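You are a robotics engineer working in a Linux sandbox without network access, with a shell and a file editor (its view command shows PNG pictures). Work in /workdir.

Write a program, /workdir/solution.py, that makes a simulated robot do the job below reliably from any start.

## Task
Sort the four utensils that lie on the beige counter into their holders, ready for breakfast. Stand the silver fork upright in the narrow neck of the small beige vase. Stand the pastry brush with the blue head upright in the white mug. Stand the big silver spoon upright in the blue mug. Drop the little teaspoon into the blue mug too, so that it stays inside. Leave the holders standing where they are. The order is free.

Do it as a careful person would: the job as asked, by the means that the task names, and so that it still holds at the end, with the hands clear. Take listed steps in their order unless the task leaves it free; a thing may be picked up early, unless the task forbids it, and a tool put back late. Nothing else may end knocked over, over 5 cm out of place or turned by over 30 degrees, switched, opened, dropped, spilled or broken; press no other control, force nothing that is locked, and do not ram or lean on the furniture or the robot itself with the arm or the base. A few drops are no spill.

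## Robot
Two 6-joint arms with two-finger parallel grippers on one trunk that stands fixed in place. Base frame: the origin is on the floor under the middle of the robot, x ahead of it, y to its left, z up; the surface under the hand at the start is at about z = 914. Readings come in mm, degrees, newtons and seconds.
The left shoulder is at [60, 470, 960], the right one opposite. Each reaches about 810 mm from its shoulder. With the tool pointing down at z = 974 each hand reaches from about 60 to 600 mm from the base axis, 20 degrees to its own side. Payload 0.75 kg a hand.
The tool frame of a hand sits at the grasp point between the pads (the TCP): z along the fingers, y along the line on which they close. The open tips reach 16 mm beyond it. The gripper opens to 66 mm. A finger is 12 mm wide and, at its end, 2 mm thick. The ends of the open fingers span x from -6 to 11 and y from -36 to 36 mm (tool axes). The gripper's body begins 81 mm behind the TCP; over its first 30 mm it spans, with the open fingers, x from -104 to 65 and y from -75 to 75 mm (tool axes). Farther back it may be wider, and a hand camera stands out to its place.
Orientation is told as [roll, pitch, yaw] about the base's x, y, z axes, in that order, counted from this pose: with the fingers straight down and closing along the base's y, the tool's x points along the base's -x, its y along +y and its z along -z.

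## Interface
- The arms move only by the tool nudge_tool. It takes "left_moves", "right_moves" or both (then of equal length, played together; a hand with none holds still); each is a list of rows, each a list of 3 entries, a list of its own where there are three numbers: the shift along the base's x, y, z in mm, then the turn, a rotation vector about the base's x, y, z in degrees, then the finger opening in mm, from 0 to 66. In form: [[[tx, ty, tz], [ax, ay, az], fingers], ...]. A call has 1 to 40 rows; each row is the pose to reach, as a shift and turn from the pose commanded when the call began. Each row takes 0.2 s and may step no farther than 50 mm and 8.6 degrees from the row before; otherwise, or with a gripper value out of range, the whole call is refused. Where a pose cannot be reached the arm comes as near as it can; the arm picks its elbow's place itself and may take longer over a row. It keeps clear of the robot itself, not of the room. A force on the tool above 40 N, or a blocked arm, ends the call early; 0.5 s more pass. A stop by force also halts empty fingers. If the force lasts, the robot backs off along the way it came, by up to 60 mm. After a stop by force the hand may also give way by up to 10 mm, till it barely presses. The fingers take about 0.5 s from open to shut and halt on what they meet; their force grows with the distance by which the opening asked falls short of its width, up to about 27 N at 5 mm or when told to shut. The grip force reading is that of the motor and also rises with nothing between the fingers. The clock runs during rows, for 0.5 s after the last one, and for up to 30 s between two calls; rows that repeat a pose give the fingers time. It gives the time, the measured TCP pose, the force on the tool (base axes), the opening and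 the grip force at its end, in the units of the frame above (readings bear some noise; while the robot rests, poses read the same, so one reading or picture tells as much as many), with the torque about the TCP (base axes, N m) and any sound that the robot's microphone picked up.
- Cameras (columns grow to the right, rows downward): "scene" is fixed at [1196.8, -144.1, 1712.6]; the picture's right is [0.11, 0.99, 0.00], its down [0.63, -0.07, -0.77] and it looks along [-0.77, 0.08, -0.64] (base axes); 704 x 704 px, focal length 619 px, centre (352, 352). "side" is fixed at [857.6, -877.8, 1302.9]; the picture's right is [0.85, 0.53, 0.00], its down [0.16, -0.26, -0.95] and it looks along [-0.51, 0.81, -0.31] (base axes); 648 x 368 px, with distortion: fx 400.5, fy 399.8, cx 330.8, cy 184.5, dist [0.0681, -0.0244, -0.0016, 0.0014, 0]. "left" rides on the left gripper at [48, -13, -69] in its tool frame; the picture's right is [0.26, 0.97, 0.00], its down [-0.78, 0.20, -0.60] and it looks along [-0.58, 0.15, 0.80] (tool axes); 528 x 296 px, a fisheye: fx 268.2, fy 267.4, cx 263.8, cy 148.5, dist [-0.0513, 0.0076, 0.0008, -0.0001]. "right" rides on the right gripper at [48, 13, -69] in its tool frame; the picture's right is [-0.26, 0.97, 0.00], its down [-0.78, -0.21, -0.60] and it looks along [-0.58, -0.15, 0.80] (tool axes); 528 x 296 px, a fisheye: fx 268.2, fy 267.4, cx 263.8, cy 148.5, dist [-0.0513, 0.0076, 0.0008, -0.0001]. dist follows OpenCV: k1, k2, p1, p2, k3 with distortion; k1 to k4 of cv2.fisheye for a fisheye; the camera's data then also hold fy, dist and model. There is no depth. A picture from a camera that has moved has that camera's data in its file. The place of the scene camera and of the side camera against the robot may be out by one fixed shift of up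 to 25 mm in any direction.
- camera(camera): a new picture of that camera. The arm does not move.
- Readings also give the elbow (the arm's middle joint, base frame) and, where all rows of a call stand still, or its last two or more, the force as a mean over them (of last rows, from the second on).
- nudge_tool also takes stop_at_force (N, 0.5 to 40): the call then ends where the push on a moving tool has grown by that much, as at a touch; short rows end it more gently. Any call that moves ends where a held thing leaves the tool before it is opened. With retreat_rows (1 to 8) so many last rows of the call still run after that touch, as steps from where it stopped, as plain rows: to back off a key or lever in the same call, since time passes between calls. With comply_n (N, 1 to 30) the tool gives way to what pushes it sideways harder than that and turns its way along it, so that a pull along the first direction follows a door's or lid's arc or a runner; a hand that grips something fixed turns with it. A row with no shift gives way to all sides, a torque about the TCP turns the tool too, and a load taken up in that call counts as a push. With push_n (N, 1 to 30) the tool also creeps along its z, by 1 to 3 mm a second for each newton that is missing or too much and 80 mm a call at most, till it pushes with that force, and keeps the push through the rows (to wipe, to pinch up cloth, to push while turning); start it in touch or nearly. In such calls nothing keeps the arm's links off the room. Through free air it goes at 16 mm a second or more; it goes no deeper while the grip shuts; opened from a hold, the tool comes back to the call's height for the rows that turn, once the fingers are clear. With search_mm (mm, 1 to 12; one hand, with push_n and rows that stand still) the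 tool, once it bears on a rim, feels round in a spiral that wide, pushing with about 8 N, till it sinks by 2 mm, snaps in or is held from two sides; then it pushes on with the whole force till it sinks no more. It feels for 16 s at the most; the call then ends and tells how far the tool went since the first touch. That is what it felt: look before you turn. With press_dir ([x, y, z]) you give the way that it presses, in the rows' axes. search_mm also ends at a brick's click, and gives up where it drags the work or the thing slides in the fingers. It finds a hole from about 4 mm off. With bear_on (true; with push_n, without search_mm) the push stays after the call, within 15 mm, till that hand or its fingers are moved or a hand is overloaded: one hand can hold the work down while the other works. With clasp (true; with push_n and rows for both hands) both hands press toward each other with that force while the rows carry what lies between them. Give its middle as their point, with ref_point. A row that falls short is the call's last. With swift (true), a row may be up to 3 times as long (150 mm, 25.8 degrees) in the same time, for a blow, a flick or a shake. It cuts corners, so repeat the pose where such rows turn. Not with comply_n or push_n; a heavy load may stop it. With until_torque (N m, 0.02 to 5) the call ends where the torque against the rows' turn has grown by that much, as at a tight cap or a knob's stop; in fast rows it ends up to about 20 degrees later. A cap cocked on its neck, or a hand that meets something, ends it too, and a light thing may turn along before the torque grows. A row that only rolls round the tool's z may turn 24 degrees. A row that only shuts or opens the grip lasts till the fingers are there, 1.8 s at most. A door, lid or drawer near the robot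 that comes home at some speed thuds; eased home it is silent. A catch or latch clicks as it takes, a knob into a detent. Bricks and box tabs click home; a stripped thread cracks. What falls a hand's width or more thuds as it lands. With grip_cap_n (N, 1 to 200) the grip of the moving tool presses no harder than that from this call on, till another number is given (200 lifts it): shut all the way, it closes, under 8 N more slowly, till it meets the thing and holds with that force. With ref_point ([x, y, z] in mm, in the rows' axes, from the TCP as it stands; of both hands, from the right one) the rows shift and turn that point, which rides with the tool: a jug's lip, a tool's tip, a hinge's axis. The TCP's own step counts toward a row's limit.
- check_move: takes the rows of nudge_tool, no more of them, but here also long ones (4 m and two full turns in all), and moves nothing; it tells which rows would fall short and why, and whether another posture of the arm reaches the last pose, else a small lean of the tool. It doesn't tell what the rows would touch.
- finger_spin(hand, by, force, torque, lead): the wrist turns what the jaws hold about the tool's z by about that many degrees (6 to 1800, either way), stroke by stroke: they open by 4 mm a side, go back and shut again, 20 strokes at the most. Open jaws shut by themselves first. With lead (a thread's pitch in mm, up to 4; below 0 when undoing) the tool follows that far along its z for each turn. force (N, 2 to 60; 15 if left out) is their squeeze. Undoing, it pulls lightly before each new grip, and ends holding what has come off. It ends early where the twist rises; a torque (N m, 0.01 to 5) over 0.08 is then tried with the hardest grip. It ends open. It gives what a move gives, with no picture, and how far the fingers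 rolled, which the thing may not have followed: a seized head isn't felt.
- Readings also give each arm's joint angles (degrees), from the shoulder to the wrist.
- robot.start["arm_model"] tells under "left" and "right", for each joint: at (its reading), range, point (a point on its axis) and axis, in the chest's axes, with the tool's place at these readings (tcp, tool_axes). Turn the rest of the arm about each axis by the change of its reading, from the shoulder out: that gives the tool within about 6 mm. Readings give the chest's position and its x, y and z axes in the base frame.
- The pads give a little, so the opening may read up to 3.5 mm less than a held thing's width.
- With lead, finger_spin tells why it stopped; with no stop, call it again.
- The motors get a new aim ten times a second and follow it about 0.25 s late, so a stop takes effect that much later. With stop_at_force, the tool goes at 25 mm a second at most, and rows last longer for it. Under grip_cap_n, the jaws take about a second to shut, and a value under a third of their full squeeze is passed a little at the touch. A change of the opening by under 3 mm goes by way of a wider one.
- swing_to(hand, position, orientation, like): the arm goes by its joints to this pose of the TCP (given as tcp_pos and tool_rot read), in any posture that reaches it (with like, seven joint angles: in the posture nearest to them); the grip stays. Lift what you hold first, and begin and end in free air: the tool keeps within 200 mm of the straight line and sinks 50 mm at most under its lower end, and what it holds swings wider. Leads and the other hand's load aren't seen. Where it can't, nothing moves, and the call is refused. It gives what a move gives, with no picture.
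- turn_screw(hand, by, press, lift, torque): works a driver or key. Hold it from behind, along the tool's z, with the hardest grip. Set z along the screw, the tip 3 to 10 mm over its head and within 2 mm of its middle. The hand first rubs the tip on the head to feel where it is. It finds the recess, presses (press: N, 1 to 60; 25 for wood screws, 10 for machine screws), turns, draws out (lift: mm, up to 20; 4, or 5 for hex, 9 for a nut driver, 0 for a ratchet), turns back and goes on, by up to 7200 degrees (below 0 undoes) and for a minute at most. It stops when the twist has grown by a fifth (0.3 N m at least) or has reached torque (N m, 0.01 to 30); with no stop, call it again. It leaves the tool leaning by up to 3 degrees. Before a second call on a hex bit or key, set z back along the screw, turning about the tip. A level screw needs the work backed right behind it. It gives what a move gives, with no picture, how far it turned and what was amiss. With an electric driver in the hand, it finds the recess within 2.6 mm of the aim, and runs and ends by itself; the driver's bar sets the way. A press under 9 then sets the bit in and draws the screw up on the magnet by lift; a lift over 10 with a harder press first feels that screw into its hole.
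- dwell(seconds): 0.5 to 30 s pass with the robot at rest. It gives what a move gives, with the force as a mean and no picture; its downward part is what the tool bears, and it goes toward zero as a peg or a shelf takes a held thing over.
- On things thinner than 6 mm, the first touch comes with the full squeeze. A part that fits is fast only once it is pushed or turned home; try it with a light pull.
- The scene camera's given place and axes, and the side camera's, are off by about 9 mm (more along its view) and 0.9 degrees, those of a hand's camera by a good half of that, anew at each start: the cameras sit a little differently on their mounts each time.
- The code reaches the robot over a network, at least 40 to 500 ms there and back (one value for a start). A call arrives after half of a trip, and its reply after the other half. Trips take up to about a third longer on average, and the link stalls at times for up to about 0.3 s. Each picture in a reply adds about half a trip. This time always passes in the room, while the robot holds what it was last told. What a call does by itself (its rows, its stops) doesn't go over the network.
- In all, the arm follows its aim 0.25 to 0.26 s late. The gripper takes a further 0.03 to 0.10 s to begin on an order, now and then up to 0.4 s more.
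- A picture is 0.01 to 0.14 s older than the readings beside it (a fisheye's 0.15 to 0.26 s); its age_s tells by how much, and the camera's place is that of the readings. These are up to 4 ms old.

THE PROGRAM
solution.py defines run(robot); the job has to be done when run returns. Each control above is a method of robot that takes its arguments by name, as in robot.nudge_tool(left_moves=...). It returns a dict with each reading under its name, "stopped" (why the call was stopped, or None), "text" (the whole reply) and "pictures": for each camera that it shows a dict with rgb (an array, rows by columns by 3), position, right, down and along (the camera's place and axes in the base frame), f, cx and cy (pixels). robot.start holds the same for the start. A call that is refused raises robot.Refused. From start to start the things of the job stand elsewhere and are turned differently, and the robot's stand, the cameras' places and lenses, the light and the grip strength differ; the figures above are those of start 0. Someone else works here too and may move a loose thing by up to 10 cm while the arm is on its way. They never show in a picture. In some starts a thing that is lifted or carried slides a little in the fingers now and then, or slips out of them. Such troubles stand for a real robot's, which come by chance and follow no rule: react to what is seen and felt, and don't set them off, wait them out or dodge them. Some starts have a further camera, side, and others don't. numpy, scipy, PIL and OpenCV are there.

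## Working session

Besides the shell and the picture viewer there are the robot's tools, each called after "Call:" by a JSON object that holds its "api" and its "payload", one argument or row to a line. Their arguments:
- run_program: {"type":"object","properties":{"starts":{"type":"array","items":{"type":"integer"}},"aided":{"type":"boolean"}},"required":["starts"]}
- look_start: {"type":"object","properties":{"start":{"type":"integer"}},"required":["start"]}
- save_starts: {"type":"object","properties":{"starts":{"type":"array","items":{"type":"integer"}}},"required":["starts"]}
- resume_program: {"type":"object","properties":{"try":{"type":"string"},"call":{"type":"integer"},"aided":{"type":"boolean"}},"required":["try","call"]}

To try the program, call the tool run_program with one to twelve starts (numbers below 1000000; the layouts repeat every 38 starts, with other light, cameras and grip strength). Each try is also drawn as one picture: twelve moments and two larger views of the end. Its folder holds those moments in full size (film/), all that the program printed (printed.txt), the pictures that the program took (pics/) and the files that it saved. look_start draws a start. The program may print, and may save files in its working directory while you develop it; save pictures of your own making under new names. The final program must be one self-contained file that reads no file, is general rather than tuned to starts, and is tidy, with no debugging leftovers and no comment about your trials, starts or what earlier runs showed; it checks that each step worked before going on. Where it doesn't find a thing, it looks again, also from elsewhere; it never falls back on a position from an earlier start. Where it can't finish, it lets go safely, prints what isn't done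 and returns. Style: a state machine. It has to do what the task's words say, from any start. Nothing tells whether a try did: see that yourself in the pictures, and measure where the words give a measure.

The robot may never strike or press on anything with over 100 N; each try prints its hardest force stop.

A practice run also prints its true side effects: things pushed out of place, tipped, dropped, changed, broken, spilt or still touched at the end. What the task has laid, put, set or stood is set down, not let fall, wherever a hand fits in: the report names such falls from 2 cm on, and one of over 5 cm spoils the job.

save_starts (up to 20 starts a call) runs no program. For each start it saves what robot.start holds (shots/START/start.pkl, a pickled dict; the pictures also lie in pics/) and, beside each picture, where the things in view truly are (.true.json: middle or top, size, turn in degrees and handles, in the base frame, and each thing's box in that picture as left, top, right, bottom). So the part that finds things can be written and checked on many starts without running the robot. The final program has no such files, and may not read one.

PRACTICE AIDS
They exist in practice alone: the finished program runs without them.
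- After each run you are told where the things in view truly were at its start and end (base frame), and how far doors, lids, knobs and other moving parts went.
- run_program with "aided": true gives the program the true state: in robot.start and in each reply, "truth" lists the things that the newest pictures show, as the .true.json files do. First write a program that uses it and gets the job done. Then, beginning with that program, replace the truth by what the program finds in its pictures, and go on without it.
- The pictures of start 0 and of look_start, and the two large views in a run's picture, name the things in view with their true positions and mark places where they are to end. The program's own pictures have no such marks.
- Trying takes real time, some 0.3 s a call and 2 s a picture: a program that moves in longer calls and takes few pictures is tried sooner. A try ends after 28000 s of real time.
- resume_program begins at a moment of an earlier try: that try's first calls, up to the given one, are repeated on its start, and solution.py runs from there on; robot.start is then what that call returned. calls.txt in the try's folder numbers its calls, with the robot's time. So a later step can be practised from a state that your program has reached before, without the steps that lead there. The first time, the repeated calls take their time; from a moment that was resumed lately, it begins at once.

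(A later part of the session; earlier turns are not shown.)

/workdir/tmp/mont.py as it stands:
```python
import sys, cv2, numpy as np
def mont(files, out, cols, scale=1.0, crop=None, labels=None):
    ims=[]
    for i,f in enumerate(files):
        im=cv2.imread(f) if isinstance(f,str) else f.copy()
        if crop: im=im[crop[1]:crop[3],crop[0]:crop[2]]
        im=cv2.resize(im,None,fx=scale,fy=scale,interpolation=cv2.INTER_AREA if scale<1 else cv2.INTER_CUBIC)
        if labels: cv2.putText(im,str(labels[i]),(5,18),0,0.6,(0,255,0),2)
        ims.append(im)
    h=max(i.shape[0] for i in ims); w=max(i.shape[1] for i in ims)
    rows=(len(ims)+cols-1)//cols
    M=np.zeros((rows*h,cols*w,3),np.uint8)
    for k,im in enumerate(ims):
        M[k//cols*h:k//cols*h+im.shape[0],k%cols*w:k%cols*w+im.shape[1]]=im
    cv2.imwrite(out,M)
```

View /workdir/tmp/m1.png

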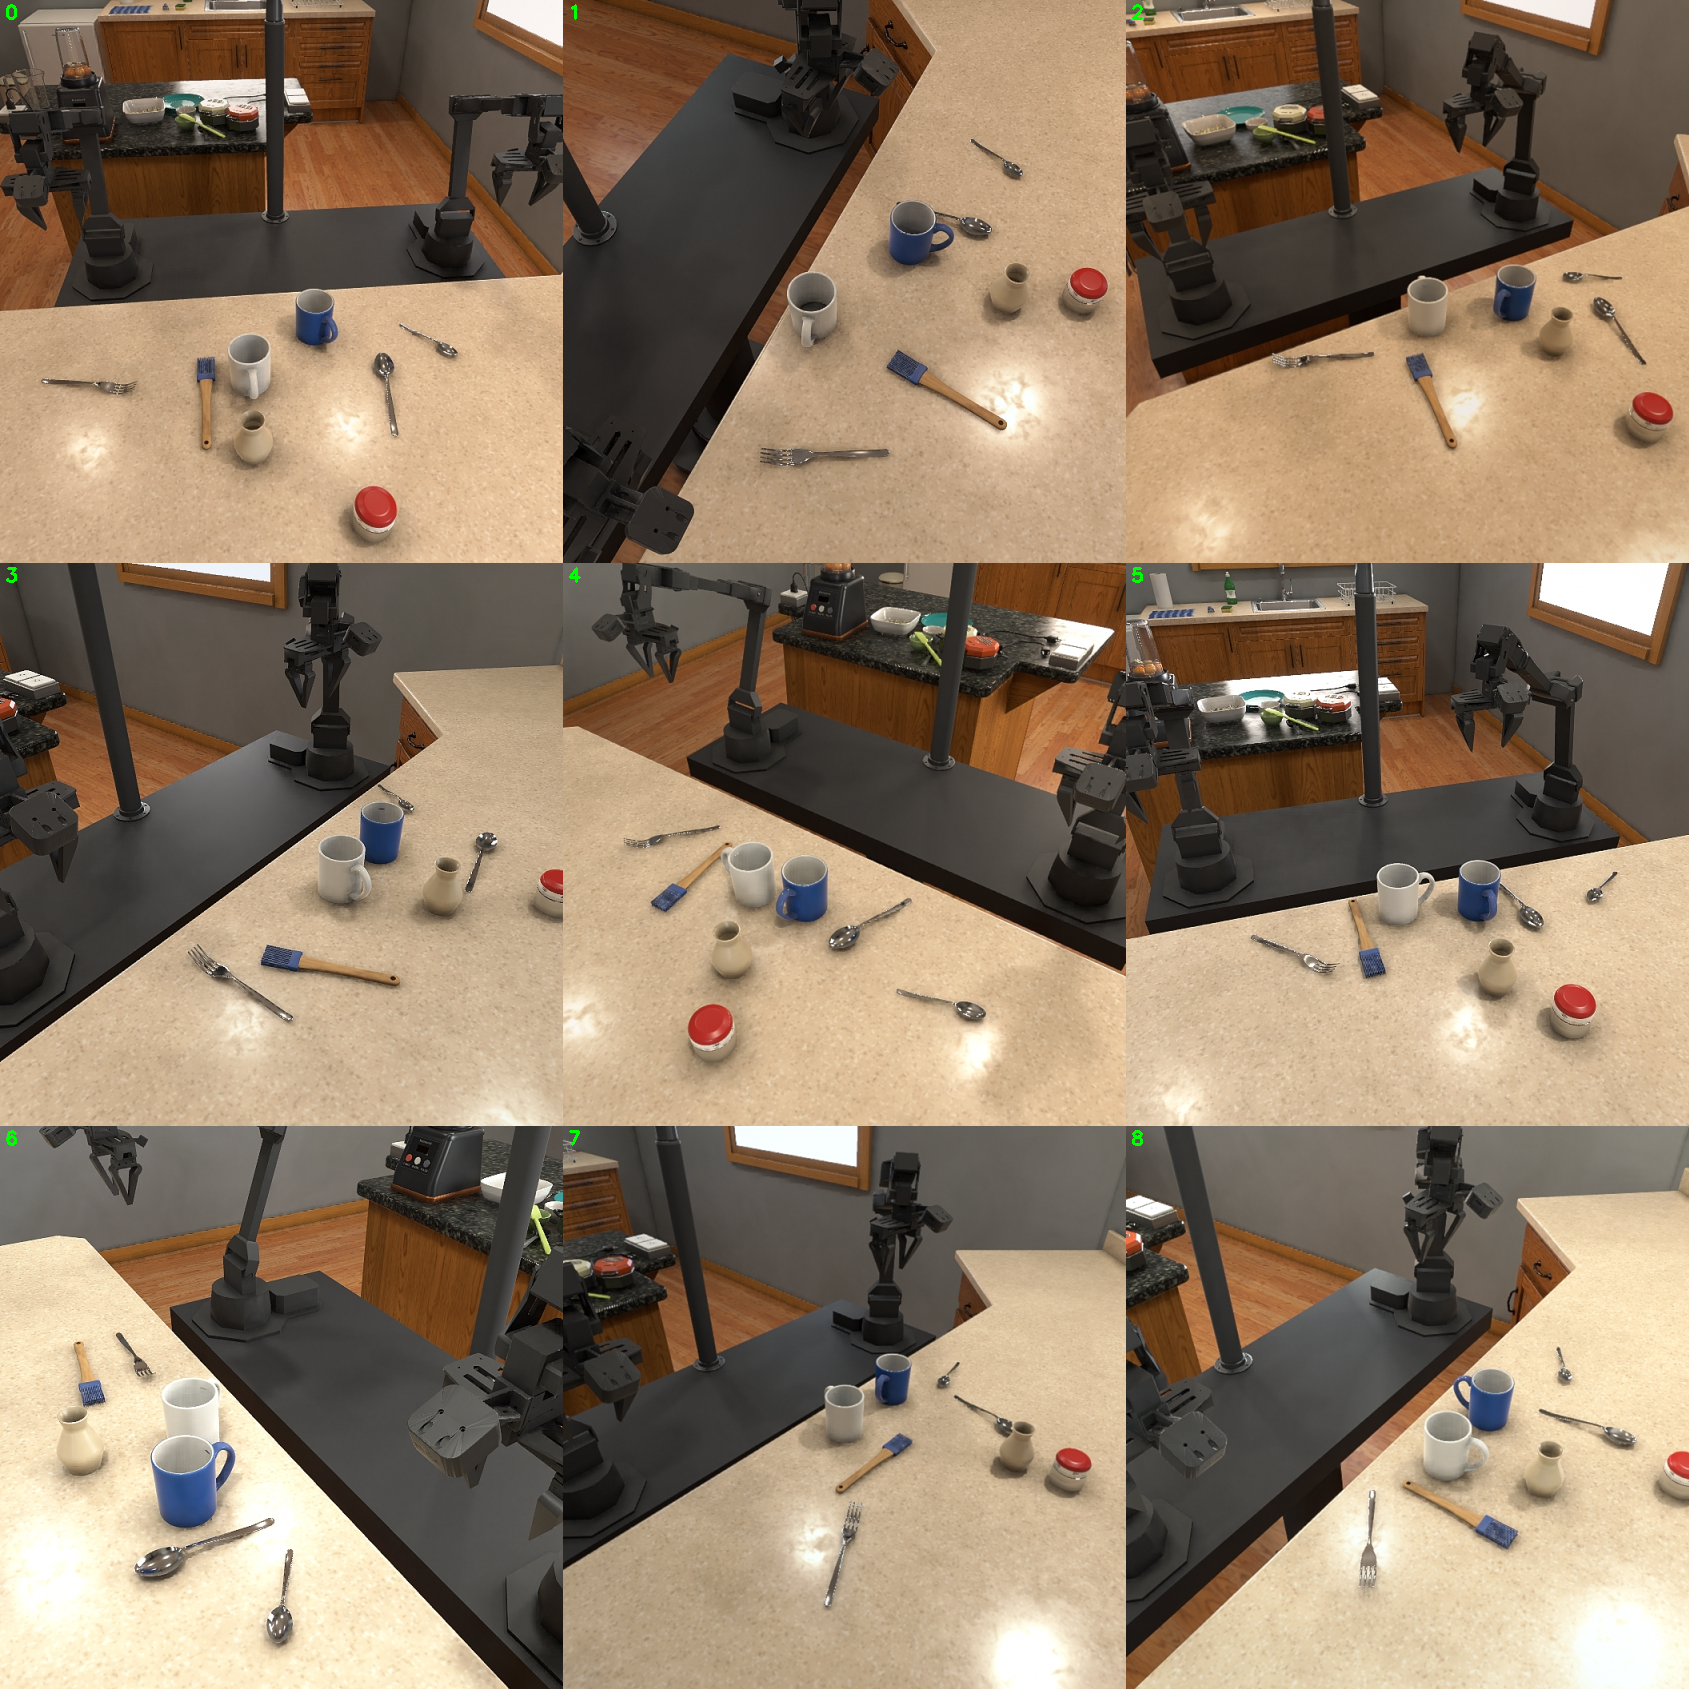

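View /workdir/tmp/m2.png

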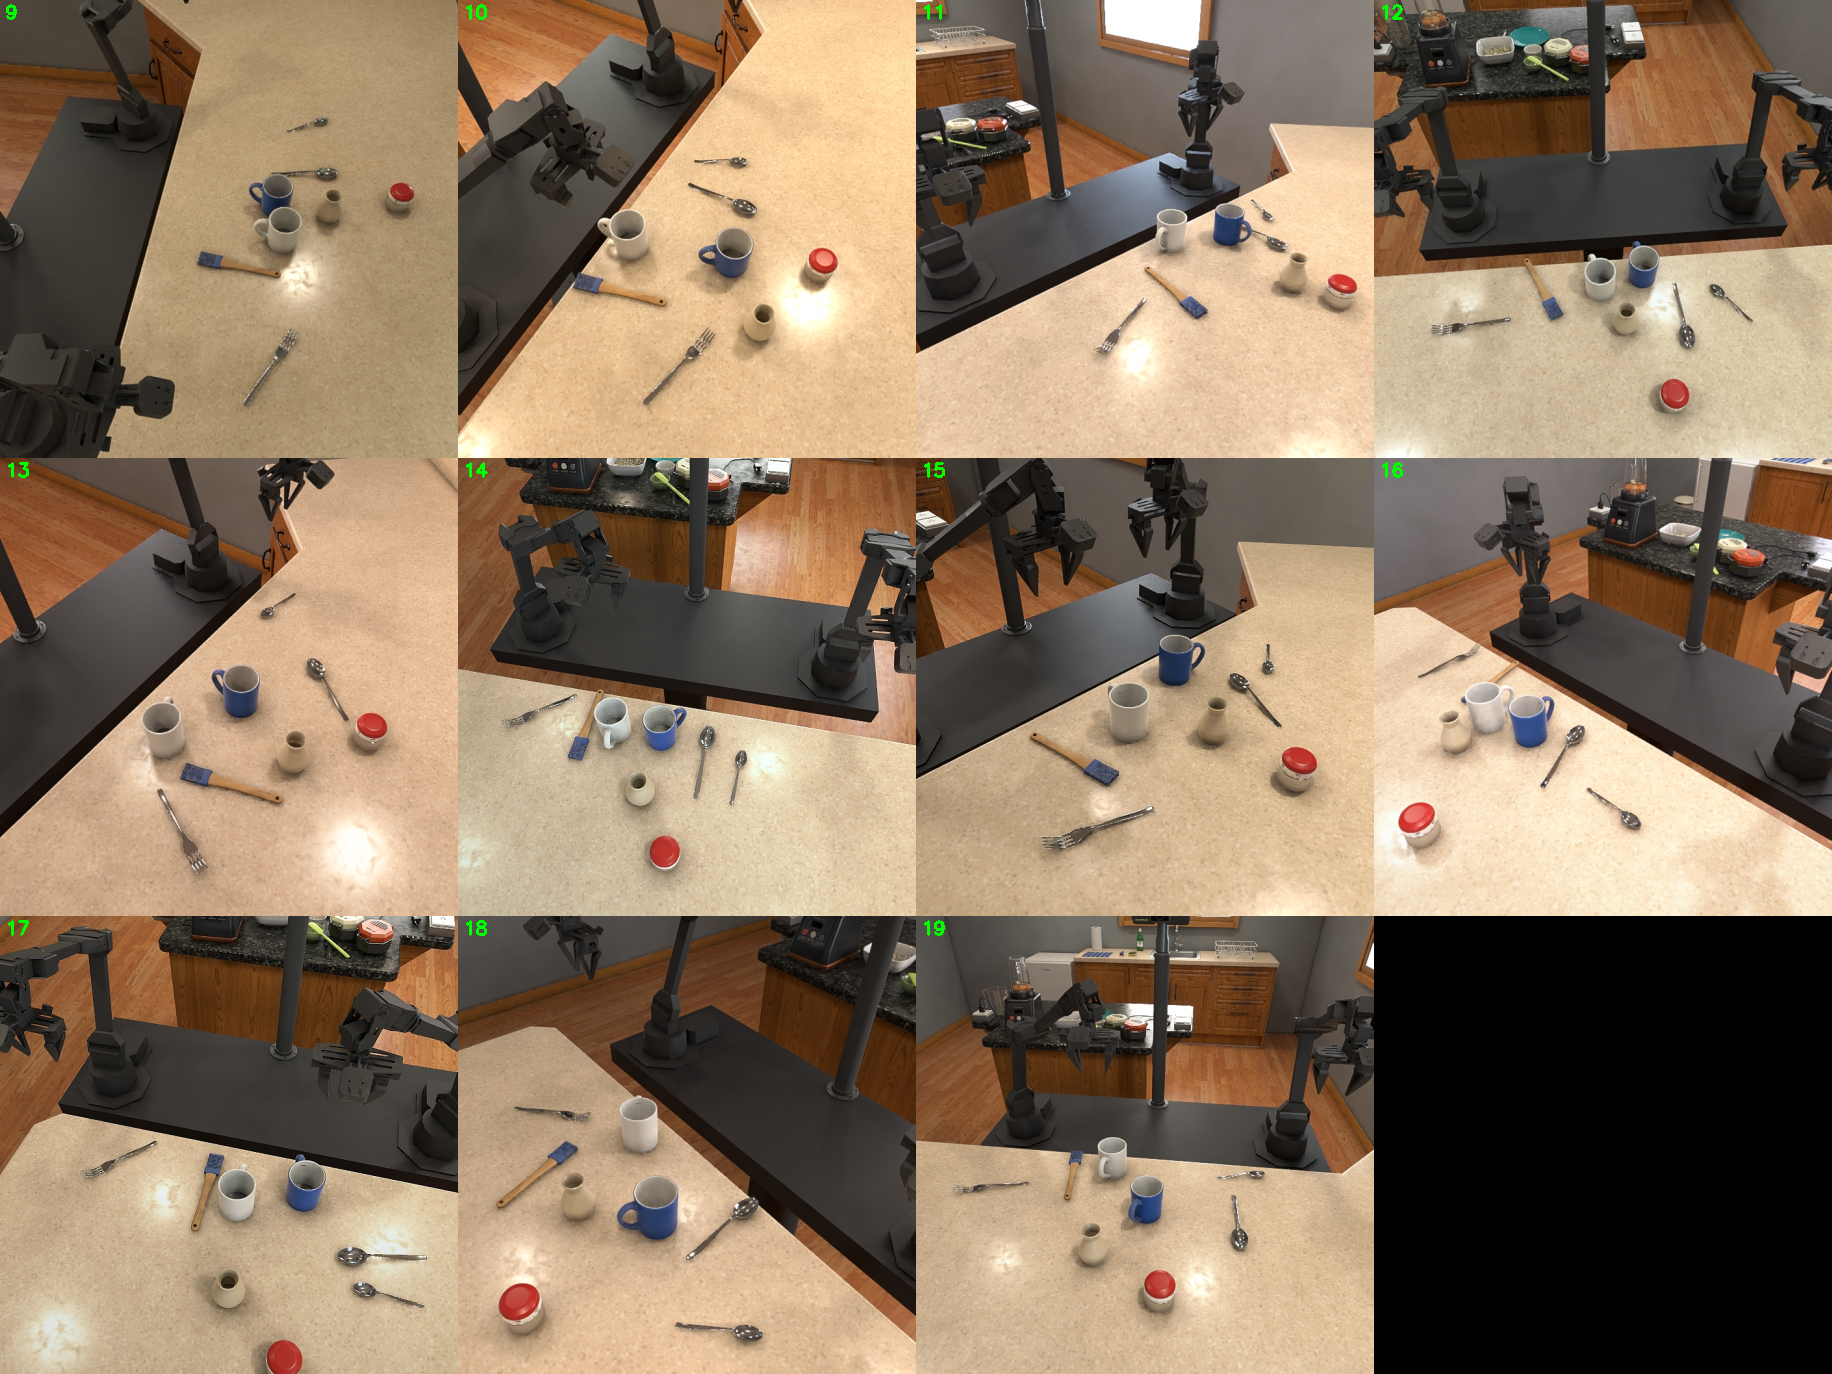

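```bash
cd /workdir; mkdir -p dev; cat > dev/base.py <<'E'
import numpy as np, pickle, time
from scipy.spatial.transform import Rotation as Rot
R0=np.diag([-1.,1.,-1.])
def rpy2R(r): return Rot.from_euler('xyz',r,degrees=True).as_matrix()@R0
def R2rpy(R): return Rot.from_matrix(R@R0.T).as_euler('xyz',degrees=True)
def rv(v): return Rot.from_rotvec(v,degrees=True).as_matrix()
def tovec(R): return Rot.from_matrix(R).as_rotvec(degrees=True)
class Rob:
    def __init__(s,robot):
        s.r=robot; s.last=robot.start; s.log=[('start',{},robot.start)]
        s.cmd={h:s.pose(h) for h in('left','right')}; s.g={'left':66,'right':66}
    def pose(s,h): return np.array(s.last[h+'_tcp_pos'],float),rpy2R(s.last[h+'_tool_rot'])
    def call(s,name,**k):
        t=time.time(); r=getattr(s.r,name)(**k)
        if 'left_tcp_pos' in r: s.last=r
        s.log.append((name,k,r)); print(len(s.log)-1,name,'real %.1f'%(time.time()-t),'t',r.get('time'),'stopped',r.get('stopped'),list(r.get('pictures',{})))
        return r
    def go(s,h,p,R=None,g=None,step=30,astep=7,hold=2,**k):
        p0,R0_=s.cmd[h]; R=R0_ if R is None else R; p=np.array(p,float)
        if g is not None: s.g[h]=g
        d=p-p0; v=tovec(R@R0_.T); n=int(max(1,np.ceil(np.linalg.norm(d)/step),np.ceil(np.linalg.norm(v)/astep)))
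        rows=[[(d*i/n).tolist(),(v*i/n).tolist(),s.g[h]] for i in list(range(1,n+1))+[n]*hold]
        r=s.call('nudge_tool',**{h+'_moves':rows},**k); s.cmd[h]=(p,R)
        m,Rm=s.pose(h)
        print('   cmd',p.round(1),'err',(m-p).round(1),tovec(Rm@R.T).round(1),'F',r[h+'_contact_force'],'grip',r[h+'_grip_width'],r[h+'_grip_force'],'q',r[h+'_joint angles'])
        return r
    def save(s): pickle.dump(s.log,open('log.pkl','wb'))
E
cat dev/base.py > solution.py; cat >> solution.py <<'E'
def run(robot):
    b=Rob(robot)
    print([a for a in dir(robot) if not a.startswith('_')])
    try:
        h='right'
        r=b.go(h,[420,-430,1100]); print(r['text']); print(list(r))
        r=b.call('camera',camera='right'); print(r['text']); print(list(r))
        R=rv([0,0,-103])@R0
        b.go(h,[510,-420,1050],R)
        b.go(h,[515,-420,980],R,g=40)
        r=b.call('check_move',right_moves=[[[300,0,0],[0,0,0],40]]); print(r)
        b.go(h,[515,-420,950],R,g=40)
        r=b.go(h,[515,-420,915],R,g=40,stop_at_force=5); print(r['text'])
        r=b.call('dwell',seconds=0.5); print(r['text'])
        r=b.go(h,[515,-420,915],R,g=0,hold=4); print(r['text']); print(r.get('truth'))
        r=b.go(h,[515,-420,1000],R);print(r.get('truth'))
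        r=b.call('swing_to',hand=h,position=[500,-300,1150],orientation=[0,-70,30]); print(r['text'])
        r=b.call('camera',camera='scene');print(r.get('truth'))
        r=b.call('camera',camera='right')
    finally:
        b.save()
E
```

```text
(no output)
```

Call:
{"api": "run_program", "payload": {
  "starts": [0],
  "aided": true
}}

```text
start 0: the program ran to its end; ended at 22 s after 13 calls; force stops 0; side effects: fork is still touched; picture: runs/002_start0/film.png
truly, at the start (base frame, mm): spoon middle [590.0, 141.0, 923.0], turned 173.0 degrees; mug middle [430.0, 31.0, 961.0], turned 27.0 degrees; fork middle [513.0, -432.0, 925.0], turned 77.0 degrees; small vase middle [688.0, -122.0, 959.0], turned -78.0 degrees; pastry brush middle [571.0, -205.0, 920.0], turned -179.0 degrees; mug middle [552.0, -118.0, 961.0], turned 3.0 degrees; teaspoon middle [459.0, 263.0, 921.0], turned 40.0 degrees; cutlery drawer middle [486.0, 422.0, 751.0], slid to 0.0 (shut 0.0, open 380.0)
truly, at the end (base frame, mm): spoon middle [590.0, 141.0, 923.0], turned 173.0 degrees; mug middle [430.0, 31.0, 961.0], turned 27.0 degrees; fork middle [512.0, -294.0, 1139.0], turned -145.0 degrees; small vase middle [688.0, -122.0, 959.0], turned -78.0 degrees; pastry brush middle [571.0, -205.0, 920.0], turned -179.0 degrees; mug middle [552.0, -118.0, 961.0], turned 3.0 degrees; teaspoon middle [459.0, 263.0, 921.0], turned 40.0 degrees; utensil drawer middle [486.0, -88.0, 751.0], slid to 0.0 (shut 0.0, open 380.0); cutlery drawer middle [486.0, 422.0, 751.0], slid to 0.0 (shut 0.0, open 380.0)
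truly, parts that move: cutlery drawer slides from 0 (shut) to 380 (open) mm: 0 at the start, 0 to 0 on the way, 0 at the end; towel drawer slides from 0 (shut) to 380 (open) mm: 0 at the start, 0 to 0 on the way, 0 at the end; utensil drawer slides from 0 (shut) to 380 (open) mm: 0 at the start, 0 to 0 on the way, 0 at the end
'handles': [[256.0, 422.0, 767.0]], 'moves': 'slides', 'axis': [-1.0, 0.0, 0.0], 'now': 0.0, 'shut_open': [0.0, 380.0]}]
11 swing_to real 7.5 t 20.8 stopped None []
time: 20.8
left_tcp_pos: [300.0, 470.4, 1158.5]
left_tool_rot: [0.1, 0.4, 0.1]
left_contact_force: [-0.4, -1.2, -1.0]
left_ft_torque: [0.01, -0.13, 0.04]
left_grip_width: 65.7
left_grip_force: 0.0
left_joint angles: [0.1, -19.3, 0.0, 90.7, -0.1, 109.0, 0.1]
left_elbow: [19.6, 469.9, 1259.1]
right_tcp_pos: [504.7, -296.4, 1134.3]
right_tool_rot: [1.5, -68.0, 29.1]
right_contact_force: [15.2, 4.2, 4.8]
right_ft_torque: [-0.05, 0.28, 0.36]
right_grip_width: 5.7
right_grip_force: 26.8
right_joint angles: [15.5, -10.9, 0.0, 111.8, 50.8, 18.3, -54.6]
right_elbow: [62.6, -469.3, 1268.8]
chest position: [-0.0, 0.1, 959.9]
chest axes: [[1.0, 0.0, 0.0], [0.0, 1.0, 0.0], [0.0, 0.0, 1.0]]
12 camera real 2.5 t None stopped None ['scene']
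[{'name': 'spoon', 'centre': [590.0, 141.0, 923.0], 'size': [189.0, 39.0, 18.0], 'yaw': 173.0, 'tilt': 0, 'foot_top_z': [914.0, 932.0], 'handles': [[616.0, 138.0, 922.0]]}, {'name': 'mug', 'centre': [430.0, 31.0, 961.0], 'size': [116.0, 78.0, 95.0], 'yaw': 27.0, 'tilt': 0, 'foot_top_z': [914.0, 1009.0], 'handles': [[478.0, 55.0, 969.0]]}, {'name': 'fork', 'centre': [512.0, -294.0, 1139.0], 'size': [195.0, 25.0, 22.0], 'yaw': -145.0, 'tilt': 75, 'foot_top_z': [1042.0, 1236.0], 'handles': [[521.0, -288.0, 1165.0]]}, {'name': 'small vase', 'centre': [688.0, -122.0, 959.0], 'size': [65.0, 62.0, 91.0], 'yaw': -78.0, 'tilt': 0, 'foot_top_z': [914.0, 1005.0]}, {'name': 'pastry brush', 'centre': [571.0, -205.0, 920.0], 'size': [206.0, 36.0, 11.0], 'yaw': -179.0, 'tilt': 0, 'foot_top_z': [914.0, 925.0], 'handles': [[610.0, -204.0, 919.0]]}, {'name': 'mug', 'centre': [552.0, -118.0, 961.0], 'size': [116.0, 78.0, 95.0], 'yaw': 3.0, 'tilt': 0, 'foot_top_z': [914.0, 1009.0], 'handles': [[605.0, -115.0, 969.0]]}, {'name': 'teaspoon', 'centre': [459.0, 263.0, 921.0], 'size': [140.0, 29.0, 14.0], 'yaw': 40.0, 'tilt': 0, 'foot_top_z': [914.0, 928.0], 'handles': [[444.0, 251.0, 921.0]]}, {'name': 'utensil drawer', 'centre': [486.0, -88.0, 751.0], 'handles': [[256.0, -88.0, 767.0]], 'moves': 'slides', 'axis': [-1.0, 0.0, 0.0], 'now': 0.0, 'shut_open': [0.0, 380.0]}, {'name': 'cutlery drawer', 'centre': [486.0, 422.0, 751.0], 'handles': [[256.0, 422.0, 767.0]], 'moves': 'slides', 'axis': [-1.0, 0.0, 0.0], 'now': 0.0, 'shut_open': [0.0, 380.0]}]
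13 camera real 2.5 t None stopped None ['right']
```

```bash
cd /workdir; ls runs/002_start0 runs/002_start0/*/; cut -c1-400 runs/002_start0/printed.txt | grep -v '^left\|^chest' | head -120; cat runs/002_start0/calls.txt | cut -c1-200
```

```text
runs/002_start0:
calls.txt
film
film.png
log.pkl
pics
printed.txt
solution.py

runs/002_start0/film/:
00_0s.png
01_0s.png
02_7s.png
03_7s.png
04_12s.png
05_12s.png
06_21s.png
07_21s.png
08_21s.png
09_21s.png
10_22s.png
11_22s.png

runs/002_start0/pics/:
000_left.json
000_left.png
000_right.json
000_right.png
000_scene.json
000_scene.png
000_side.json
000_side.png
002_right.json
002_right.png
015_scene.json
015_scene.png
016_right.json
016_right.png
['Refused', 'start']
1 nudge_tool real 2.1 t 2.1 stopped None []
   cmd [ 420. -430. 1100.] err [-4.3 -0.9 -1.7] [-0.1  0.6  0.2] F [-15.7, -2.6, -7.8] grip 65.8 0.0 q [6.3, 0.9, 0.0, 81.6, -0.1, 98.6, 6.4]
time: 2.1
right_tcp_pos: [415.7, -430.9, 1098.3]
right_tool_rot: [-0.2, 1.0, -0.1]
right_contact_force: [-15.7, -2.6, -7.8]
right_mean force: [-14.02, -2.52, -8.71]
right_ft_torque: [-0.07, 0.43, 0.07]
right_grip_width: 65.8
right_grip_force: 0.0
right_joint angles: [6.3, 0.9, 0.0, 81.6, -0.1, 98.6, 6.4]
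right_elbow: [123.1, -463.5, 1260.0]
right joints allow a turn about the tool's z of: [160.0, -180.0]
['stopped', 'text', 'time', 'left_tcp_pos', 'left_tool_rot', 'left_contact_force', 'left_mean force', 'left_ft_torque', 'left_grip_width', 'left_grip_force', 'left_joint angles', 'left_elbow', 'right_tcp_pos', 'right_tool_rot', 'right_contact_force', 'right_mean force', 'right_ft_torque', 'right_grip_width', 'right_grip_force', 'right_joint angles', 'right_elbow', "right joints allow a turn about 
2 camera real 1.9 t None stopped None ['right']
taken
['stopped', 'text', 'taken', 'truth', 'pictures']
3 nudge_tool real 3.9 t 6.6 stopped None []
   cmd [ 510. -420. 1050.] err [-2.8  0.2 -4.1] [-0.7  1.3  0.5] F [-20.7, -2.4, -9.8] grip 65.8 0.0 q [6.7, 19.3, 0.0, 66.4, -0.6, 95.6, 109.1]
4 nudge_tool real 2.4 t 8.4 stopped None []
   cmd [ 515. -420.  980.] err [-2.2  0.4  0.6] [-0.9  0.7  0.1] F [4.7, -0.4, 6.7] grip 40.0 0.1 q [6.6, 20.6, 0.0, 77.0, -0.7, 83.2, 109.6]
5 check_move real 0.4 t None stopped None []
{'stopped': None, 'text': 'right hand would fall short: row 1 (row 1: the arm is stretched; short by 194.0 mm and 0.0 degrees; no clear posture reaches the last pose from here)', 'right hand would fall short': 'row 1 (row 1: the arm is stretched; short by 194.0 mm and 0.0 degrees; no clear posture reaches the last pose from here)', 'truth': [{'name': 'spoon', 'centre': [590.0, 141.0, 923.0], 'size
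6 nudge_tool real 1.3 t 10.0 stopped None []
   cmd [ 515. -420.  950.] err [-1.2  0.5  0.9] [-0.8  0.7  0.1] F [4.1, 1.1, 7.1] grip 40.0 0.1 q [6.6, 21.8, 0.0, 81.0, -0.7, 78.0, 109.6]
7 nudge_tool real 2.1 t 12.2 stopped stopped in row 2 (right hand): the force on the tool changed by as much as was asked; the commanded pose now lies on the row's line, as far along as the tool got []
   cmd [ 515. -420.  915.] err [-1.9  0.3 15.5] [-0.9  0.8  0.1] F [-9.7, -0.7, -3.3] grip 40.1 0.1 q [6.7, 22.7, 0.0, 83.5, -0.8, 74.7, 109.7]
time: 12.2
right_tcp_pos: [513.1, -419.7, 930.5]
right_tool_rot: [-0.6, -1.1, -102.9]
right_contact_force: [-9.7, -0.7, -3.3]
right_ft_torque: [0.11, -0.43, 0.02]
right_grip_width: 40.1
right_grip_force: 0.1
right_joint angles: [6.7, 22.7, 0.0, 83.5, -0.8, 74.7, 109.7]
right_elbow: [231.8, -449.8, 1216.7]
right joints allow a turn about the tool's z of: [60.0, -280.0]
stopped in row 2 (right hand): the force on the tool changed by as much as was asked; the commanded pose now lies on the row's line, as far along as the tool got
8 dwell real 1.9 t 13.4 stopped None []
time: 13.4
right_tcp_pos: [512.7, -419.9, 930.7]
right_tool_rot: [-0.7, -1.1, -102.8]
right_contact_force: [-2.3, -1.0, -1.0]
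right_mean force: [-5.52, -0.54, -1.68]
right_ft_torque: [0.13, -0.15, -0.05]
right_grip_width: 40.4
right_grip_force: 0.0
right_joint angles: [6.7, 22.7, 0.0, 83.4, -0.8, 74.8, 109.7]
right_elbow: [231.8, -449.8, 1216.7]
9 nudge_tool real 3.4 t 15.4 stopped None []
   cmd [ 515. -420.  915.] err [-2.1 -1.2 15.8] [-0.8  0.9 -0. ] F [-3.7, 0.4, -0.6] grip 6.3 27.4 q [6.5, 22.7, 0.0, 83.4, -0.7, 74.9, 109.7]
time: 15.4
right_tcp_pos: [512.9, -421.2, 930.8]
right_tool_rot: [-0.7, -1.0, -103.0]
right_contact_force: [-3.7, 0.4, -0.6]
right_mean force: [-3.41, -0.36, -0.19]
right_ft_torque: [-0.07, -0.28, -0.03]
right_grip_width: 6.3
right_grip_force: 27.4
right_joint angles: [6.5, 22.7, 0.0, 83.4, -0.7, 74.9, 109.7]
right_elbow: [229.1, -452.4, 1212.3]
right joints allow a turn about the tool's z of: [60.0, -280.0]
[{'name': 'spoon', 'centre': [590.0, 141.0, 923.0], 'size': [189.0, 39.0, 18.0], 'yaw': 173.0, 'tilt': 0, 'foot_top_z': [914.0, 932.0], 'handles': [[616.0, 138.0, 922.0]]}, {'name': 'mug', 'centre': [430.0, 31.0, 961.0], 'size': [116.0, 78.0, 95.0], 'yaw': 27.0, 'tilt': 0, 'foot_top_z': [914.0, 1009.0], 'handles': [[478.0, 55.0, 969.0]]}, {'name': 'fork', 'centre': [511.0, -429.0, 925.0], 'size': 
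10 nudge_tool real 3.7 t 17.2 stopped None []
   cmd [ 515. -420. 1000.] err [-1.9 -0.8  1.5] [-1.   3.1 -0.1] F [-2.3, -0.3, -9.8] grip 5.8 26.9 q [6.5, 22.0, 0.0, 70.9, -0.6, 90.4, 109.6]
[{'name': 'spoon', 'centre': [590.0, 141.0, 923.0], 'size': [189.0, 39.0, 18.0], 'yaw': 173.0, 'tilt': 0, 'foot_top_z': [914.0, 932.0], 'handles': [[616.0, 138.0, 922.0]]}, {'name': 'mug', 'centre': [430.0, 31.0, 961.0], 'size': [116.0, 78.0, 95.0], 'yaw': 27.0, 'tilt': 0, 'foot_top_z': [914.0, 1009.0], 'handles': [[478.0, 55.0, 969.0]]}, {'name': 'fork', 'centre': [511.0, -427.0, 996.0], 'size': 
11 swing_to real 7.5 t 20.8 stopped None []
time: 20.8
right_tcp_pos: [504.7, -296.4, 1134.3]
right_tool_rot: [1.5, -68.0, 29.1]
right_contact_force: [15.2, 4.2, 4.8]
right_ft_torque: [-0.05, 0.28, 0.36]
right_grip_width: 5.7
right_grip_force: 26.8
right_joint angles: [15.5, -10.9, 0.0, 111.8, 50.8, 18.3, -54.6]
right_elbow: [62.6, -469.3, 1268.8]
12 camera real 2.5 t None stopped None ['scene']
[{'name': 'spoon', 'centre': [590.0, 141.0, 923.0], 'size': [189.0, 39.0, 18.0], 'yaw': 173.0, 'tilt': 0, 'foot_top_z': [914.0, 932.0], 'handles': [[616.0, 138.0, 922.0]]}, {'name': 'mug', 'centre': [430.0, 31.0, 961.0], 'size': [116.0, 78.0, 95.0], 'yaw': 27.0, 'tilt': 0, 'foot_top_z': [914.0, 1009.0], 'handles': [[478.0, 55.0, 969.0]]}, {'name': 'fork', 'centre': [512.0, -294.0, 1139.0], 'size':
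13 camera real 2.5 t None stopped None ['right']
1 2.1 s nudge_tool
2 2.4 s camera
3 6.6 s nudge_tool
4 8.4 s nudge_tool
5 8.7 s check_move
6 10.0 s nudge_tool
7 12.2 s nudge_tool
8 13.4 s dwell
9 15.4 s nudge_tool
10 17.2 s nudge_tool
11 20.8 s swing_to
12 21.1 s camera
13 21.5 s camera
```

View /workdir/runs/002_start0/film.png

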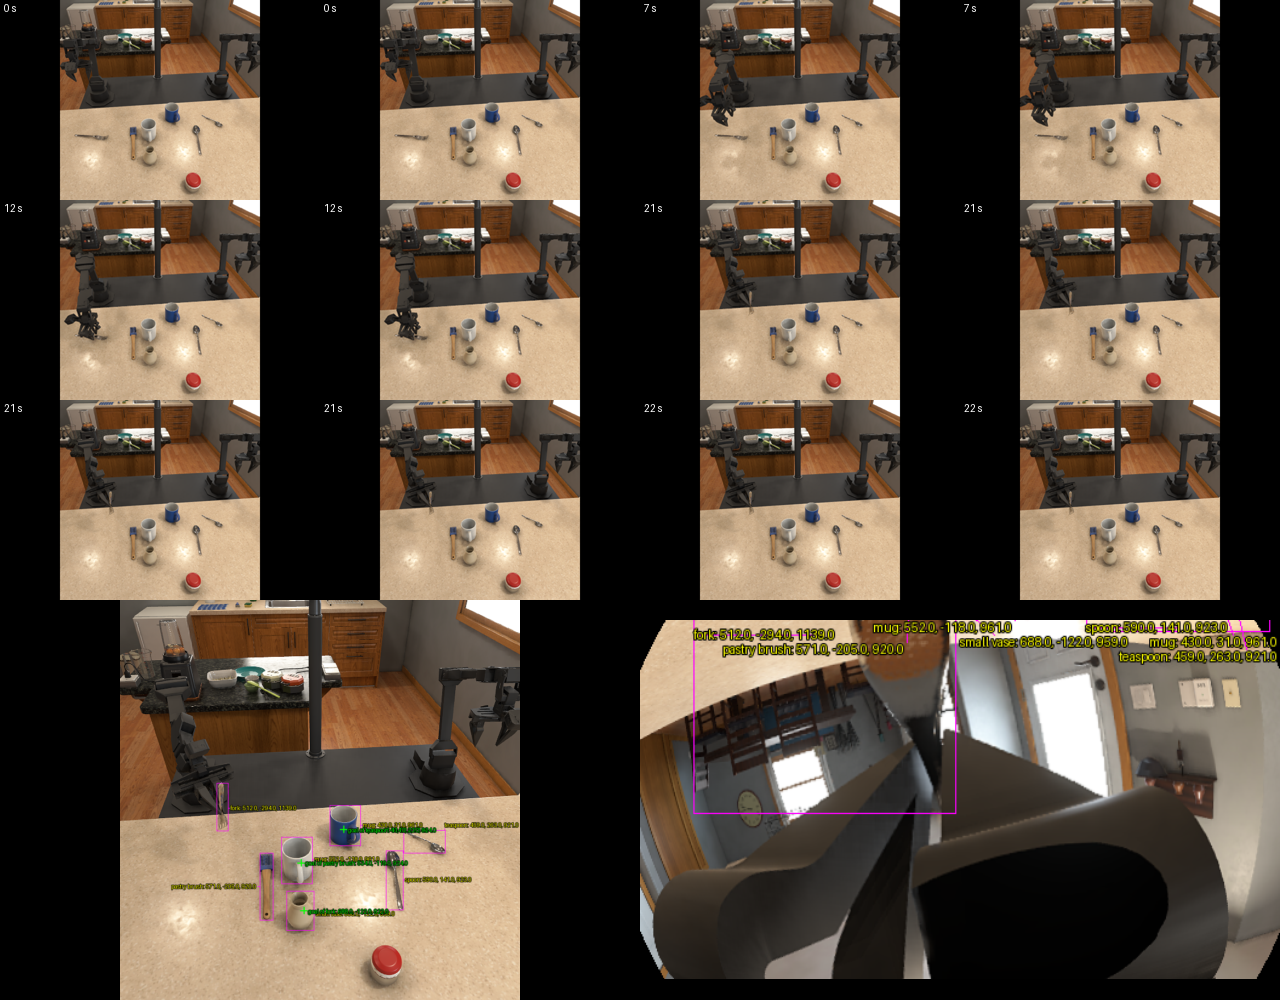

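```bash
cd /workdir/tmp; python3 -c "
from mont import *
mont(['../runs/002_start0/pics/002_right.png','../runs/002_start0/pics/016_right.png','../shots/0/pics/000_left.png','../shots/3/pics/000_left.png'],'m1.png',2,1.7)
mont(['../runs/002_start0/pics/015_scene.png'],'m2.png',1,3,crop=(0,200,450,600))
"; python3 - <<'E'
import pickle
L=pickle.load(open('../runs/002_start0/log.pkl','rb'))
for i,(n,k,r) in enumerate(L):
    for t in r.get('truth',[]):
        if t['name']=='fork': print(i,n,t)
E
```

```text
0 start {'name': 'fork', 'centre': [513.0, -432.0, 925.0], 'size': [195.0, 25.0, 22.0], 'yaw': 77.0, 'tilt': 0, 'foot_top_z': [914.0, 936.0], 'handles': [[507.0, -459.0, 921.0]]}
1 nudge_tool {'name': 'fork', 'centre': [513.0, -432.0, 925.0], 'size': [195.0, 25.0, 22.0], 'yaw': 77.0, 'tilt': 0, 'foot_top_z': [914.0, 936.0], 'handles': [[507.0, -459.0, 921.0]]}
2 camera {'name': 'fork', 'centre': [513.0, -432.0, 925.0], 'size': [195.0, 25.0, 22.0], 'yaw': 77.0, 'tilt': 0, 'foot_top_z': [914.0, 936.0], 'handles': [[507.0, -459.0, 921.0]]}
3 nudge_tool {'name': 'fork', 'centre': [513.0, -432.0, 925.0], 'size': [195.0, 25.0, 22.0], 'yaw': 77.0, 'tilt': 0, 'foot_top_z': [914.0, 936.0], 'handles': [[507.0, -459.0, 921.0]]}
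4 nudge_tool {'name': 'fork', 'centre': [513.0, -432.0, 925.0], 'size': [195.0, 25.0, 22.0], 'yaw': 77.0, 'tilt': 0, 'foot_top_z': [914.0, 936.0], 'handles': [[507.0, -459.0, 921.0]]}
5 check_move {'name': 'fork', 'centre': [513.0, -432.0, 925.0], 'size': [195.0, 25.0, 22.0], 'yaw': 77.0, 'tilt': 0, 'foot_top_z': [914.0, 936.0], 'handles': [[507.0, -459.0, 921.0]]}
6 nudge_tool {'name': 'fork', 'centre': [513.0, -432.0, 925.0], 'size': [195.0, 25.0, 22.0], 'yaw': 77.0, 'tilt': 0, 'foot_top_z': [914.0, 936.0], 'handles': [[507.0, -459.0, 921.0]]}
7 nudge_tool {'name': 'fork', 'centre': [513.0, -432.0, 925.0], 'size': [195.0, 25.0, 22.0], 'yaw': 77.0, 'tilt': 0, 'foot_top_z': [914.0, 936.0], 'handles': [[507.0, -459.0, 921.0]]}
8 dwell {'name': 'fork', 'centre': [513.0, -432.0, 925.0], 'size': [195.0, 25.0, 22.0], 'yaw': 77.0, 'tilt': 0, 'foot_top_z': [914.0, 936.0], 'handles': [[507.0, -459.0, 921.0]]}
9 nudge_tool {'name': 'fork', 'centre': [511.0, -429.0, 925.0], 'size': [195.0, 25.0, 22.0], 'yaw': 79.0, 'tilt': 0, 'foot_top_z': [914.0, 936.0], 'handles': [[506.0, -456.0, 921.0]]}
10 nudge_tool {'name': 'fork', 'centre': [511.0, -427.0, 996.0], 'size': [195.0, 25.0, 22.0], 'yaw': 80.0, 'tilt': 6, 'foot_top_z': [977.0, 1015.0], 'handles': [[506.0, -454.0, 994.0]]}
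11 swing_to {'name': 'fork', 'centre': [512.0, -294.0, 1139.0], 'size': [195.0, 25.0, 22.0], 'yaw': -144.0, 'tilt': 75, 'foot_top_z': [1042.0, 1236.0], 'handles': [[521.0, -288.0, 1165.0]]}
12 camera {'name': 'fork', 'centre': [512.0, -294.0, 1139.0], 'size': [195.0, 25.0, 22.0], 'yaw': -145.0, 'tilt': 75, 'foot_top_z': [1042.0, 1236.0], 'handles': [[521.0, -288.0, 1165.0]]}
13 camera {'name': 'fork', 'centre': [512.0, -294.0, 1139.0], 'size': [195.0, 25.0, 22.0], 'yaw': -145.0, 'tilt': 75, 'foot_top_z': [1042.0, 1236.0], 'handles': [[521.0, -288.0, 1165.0]]}
```

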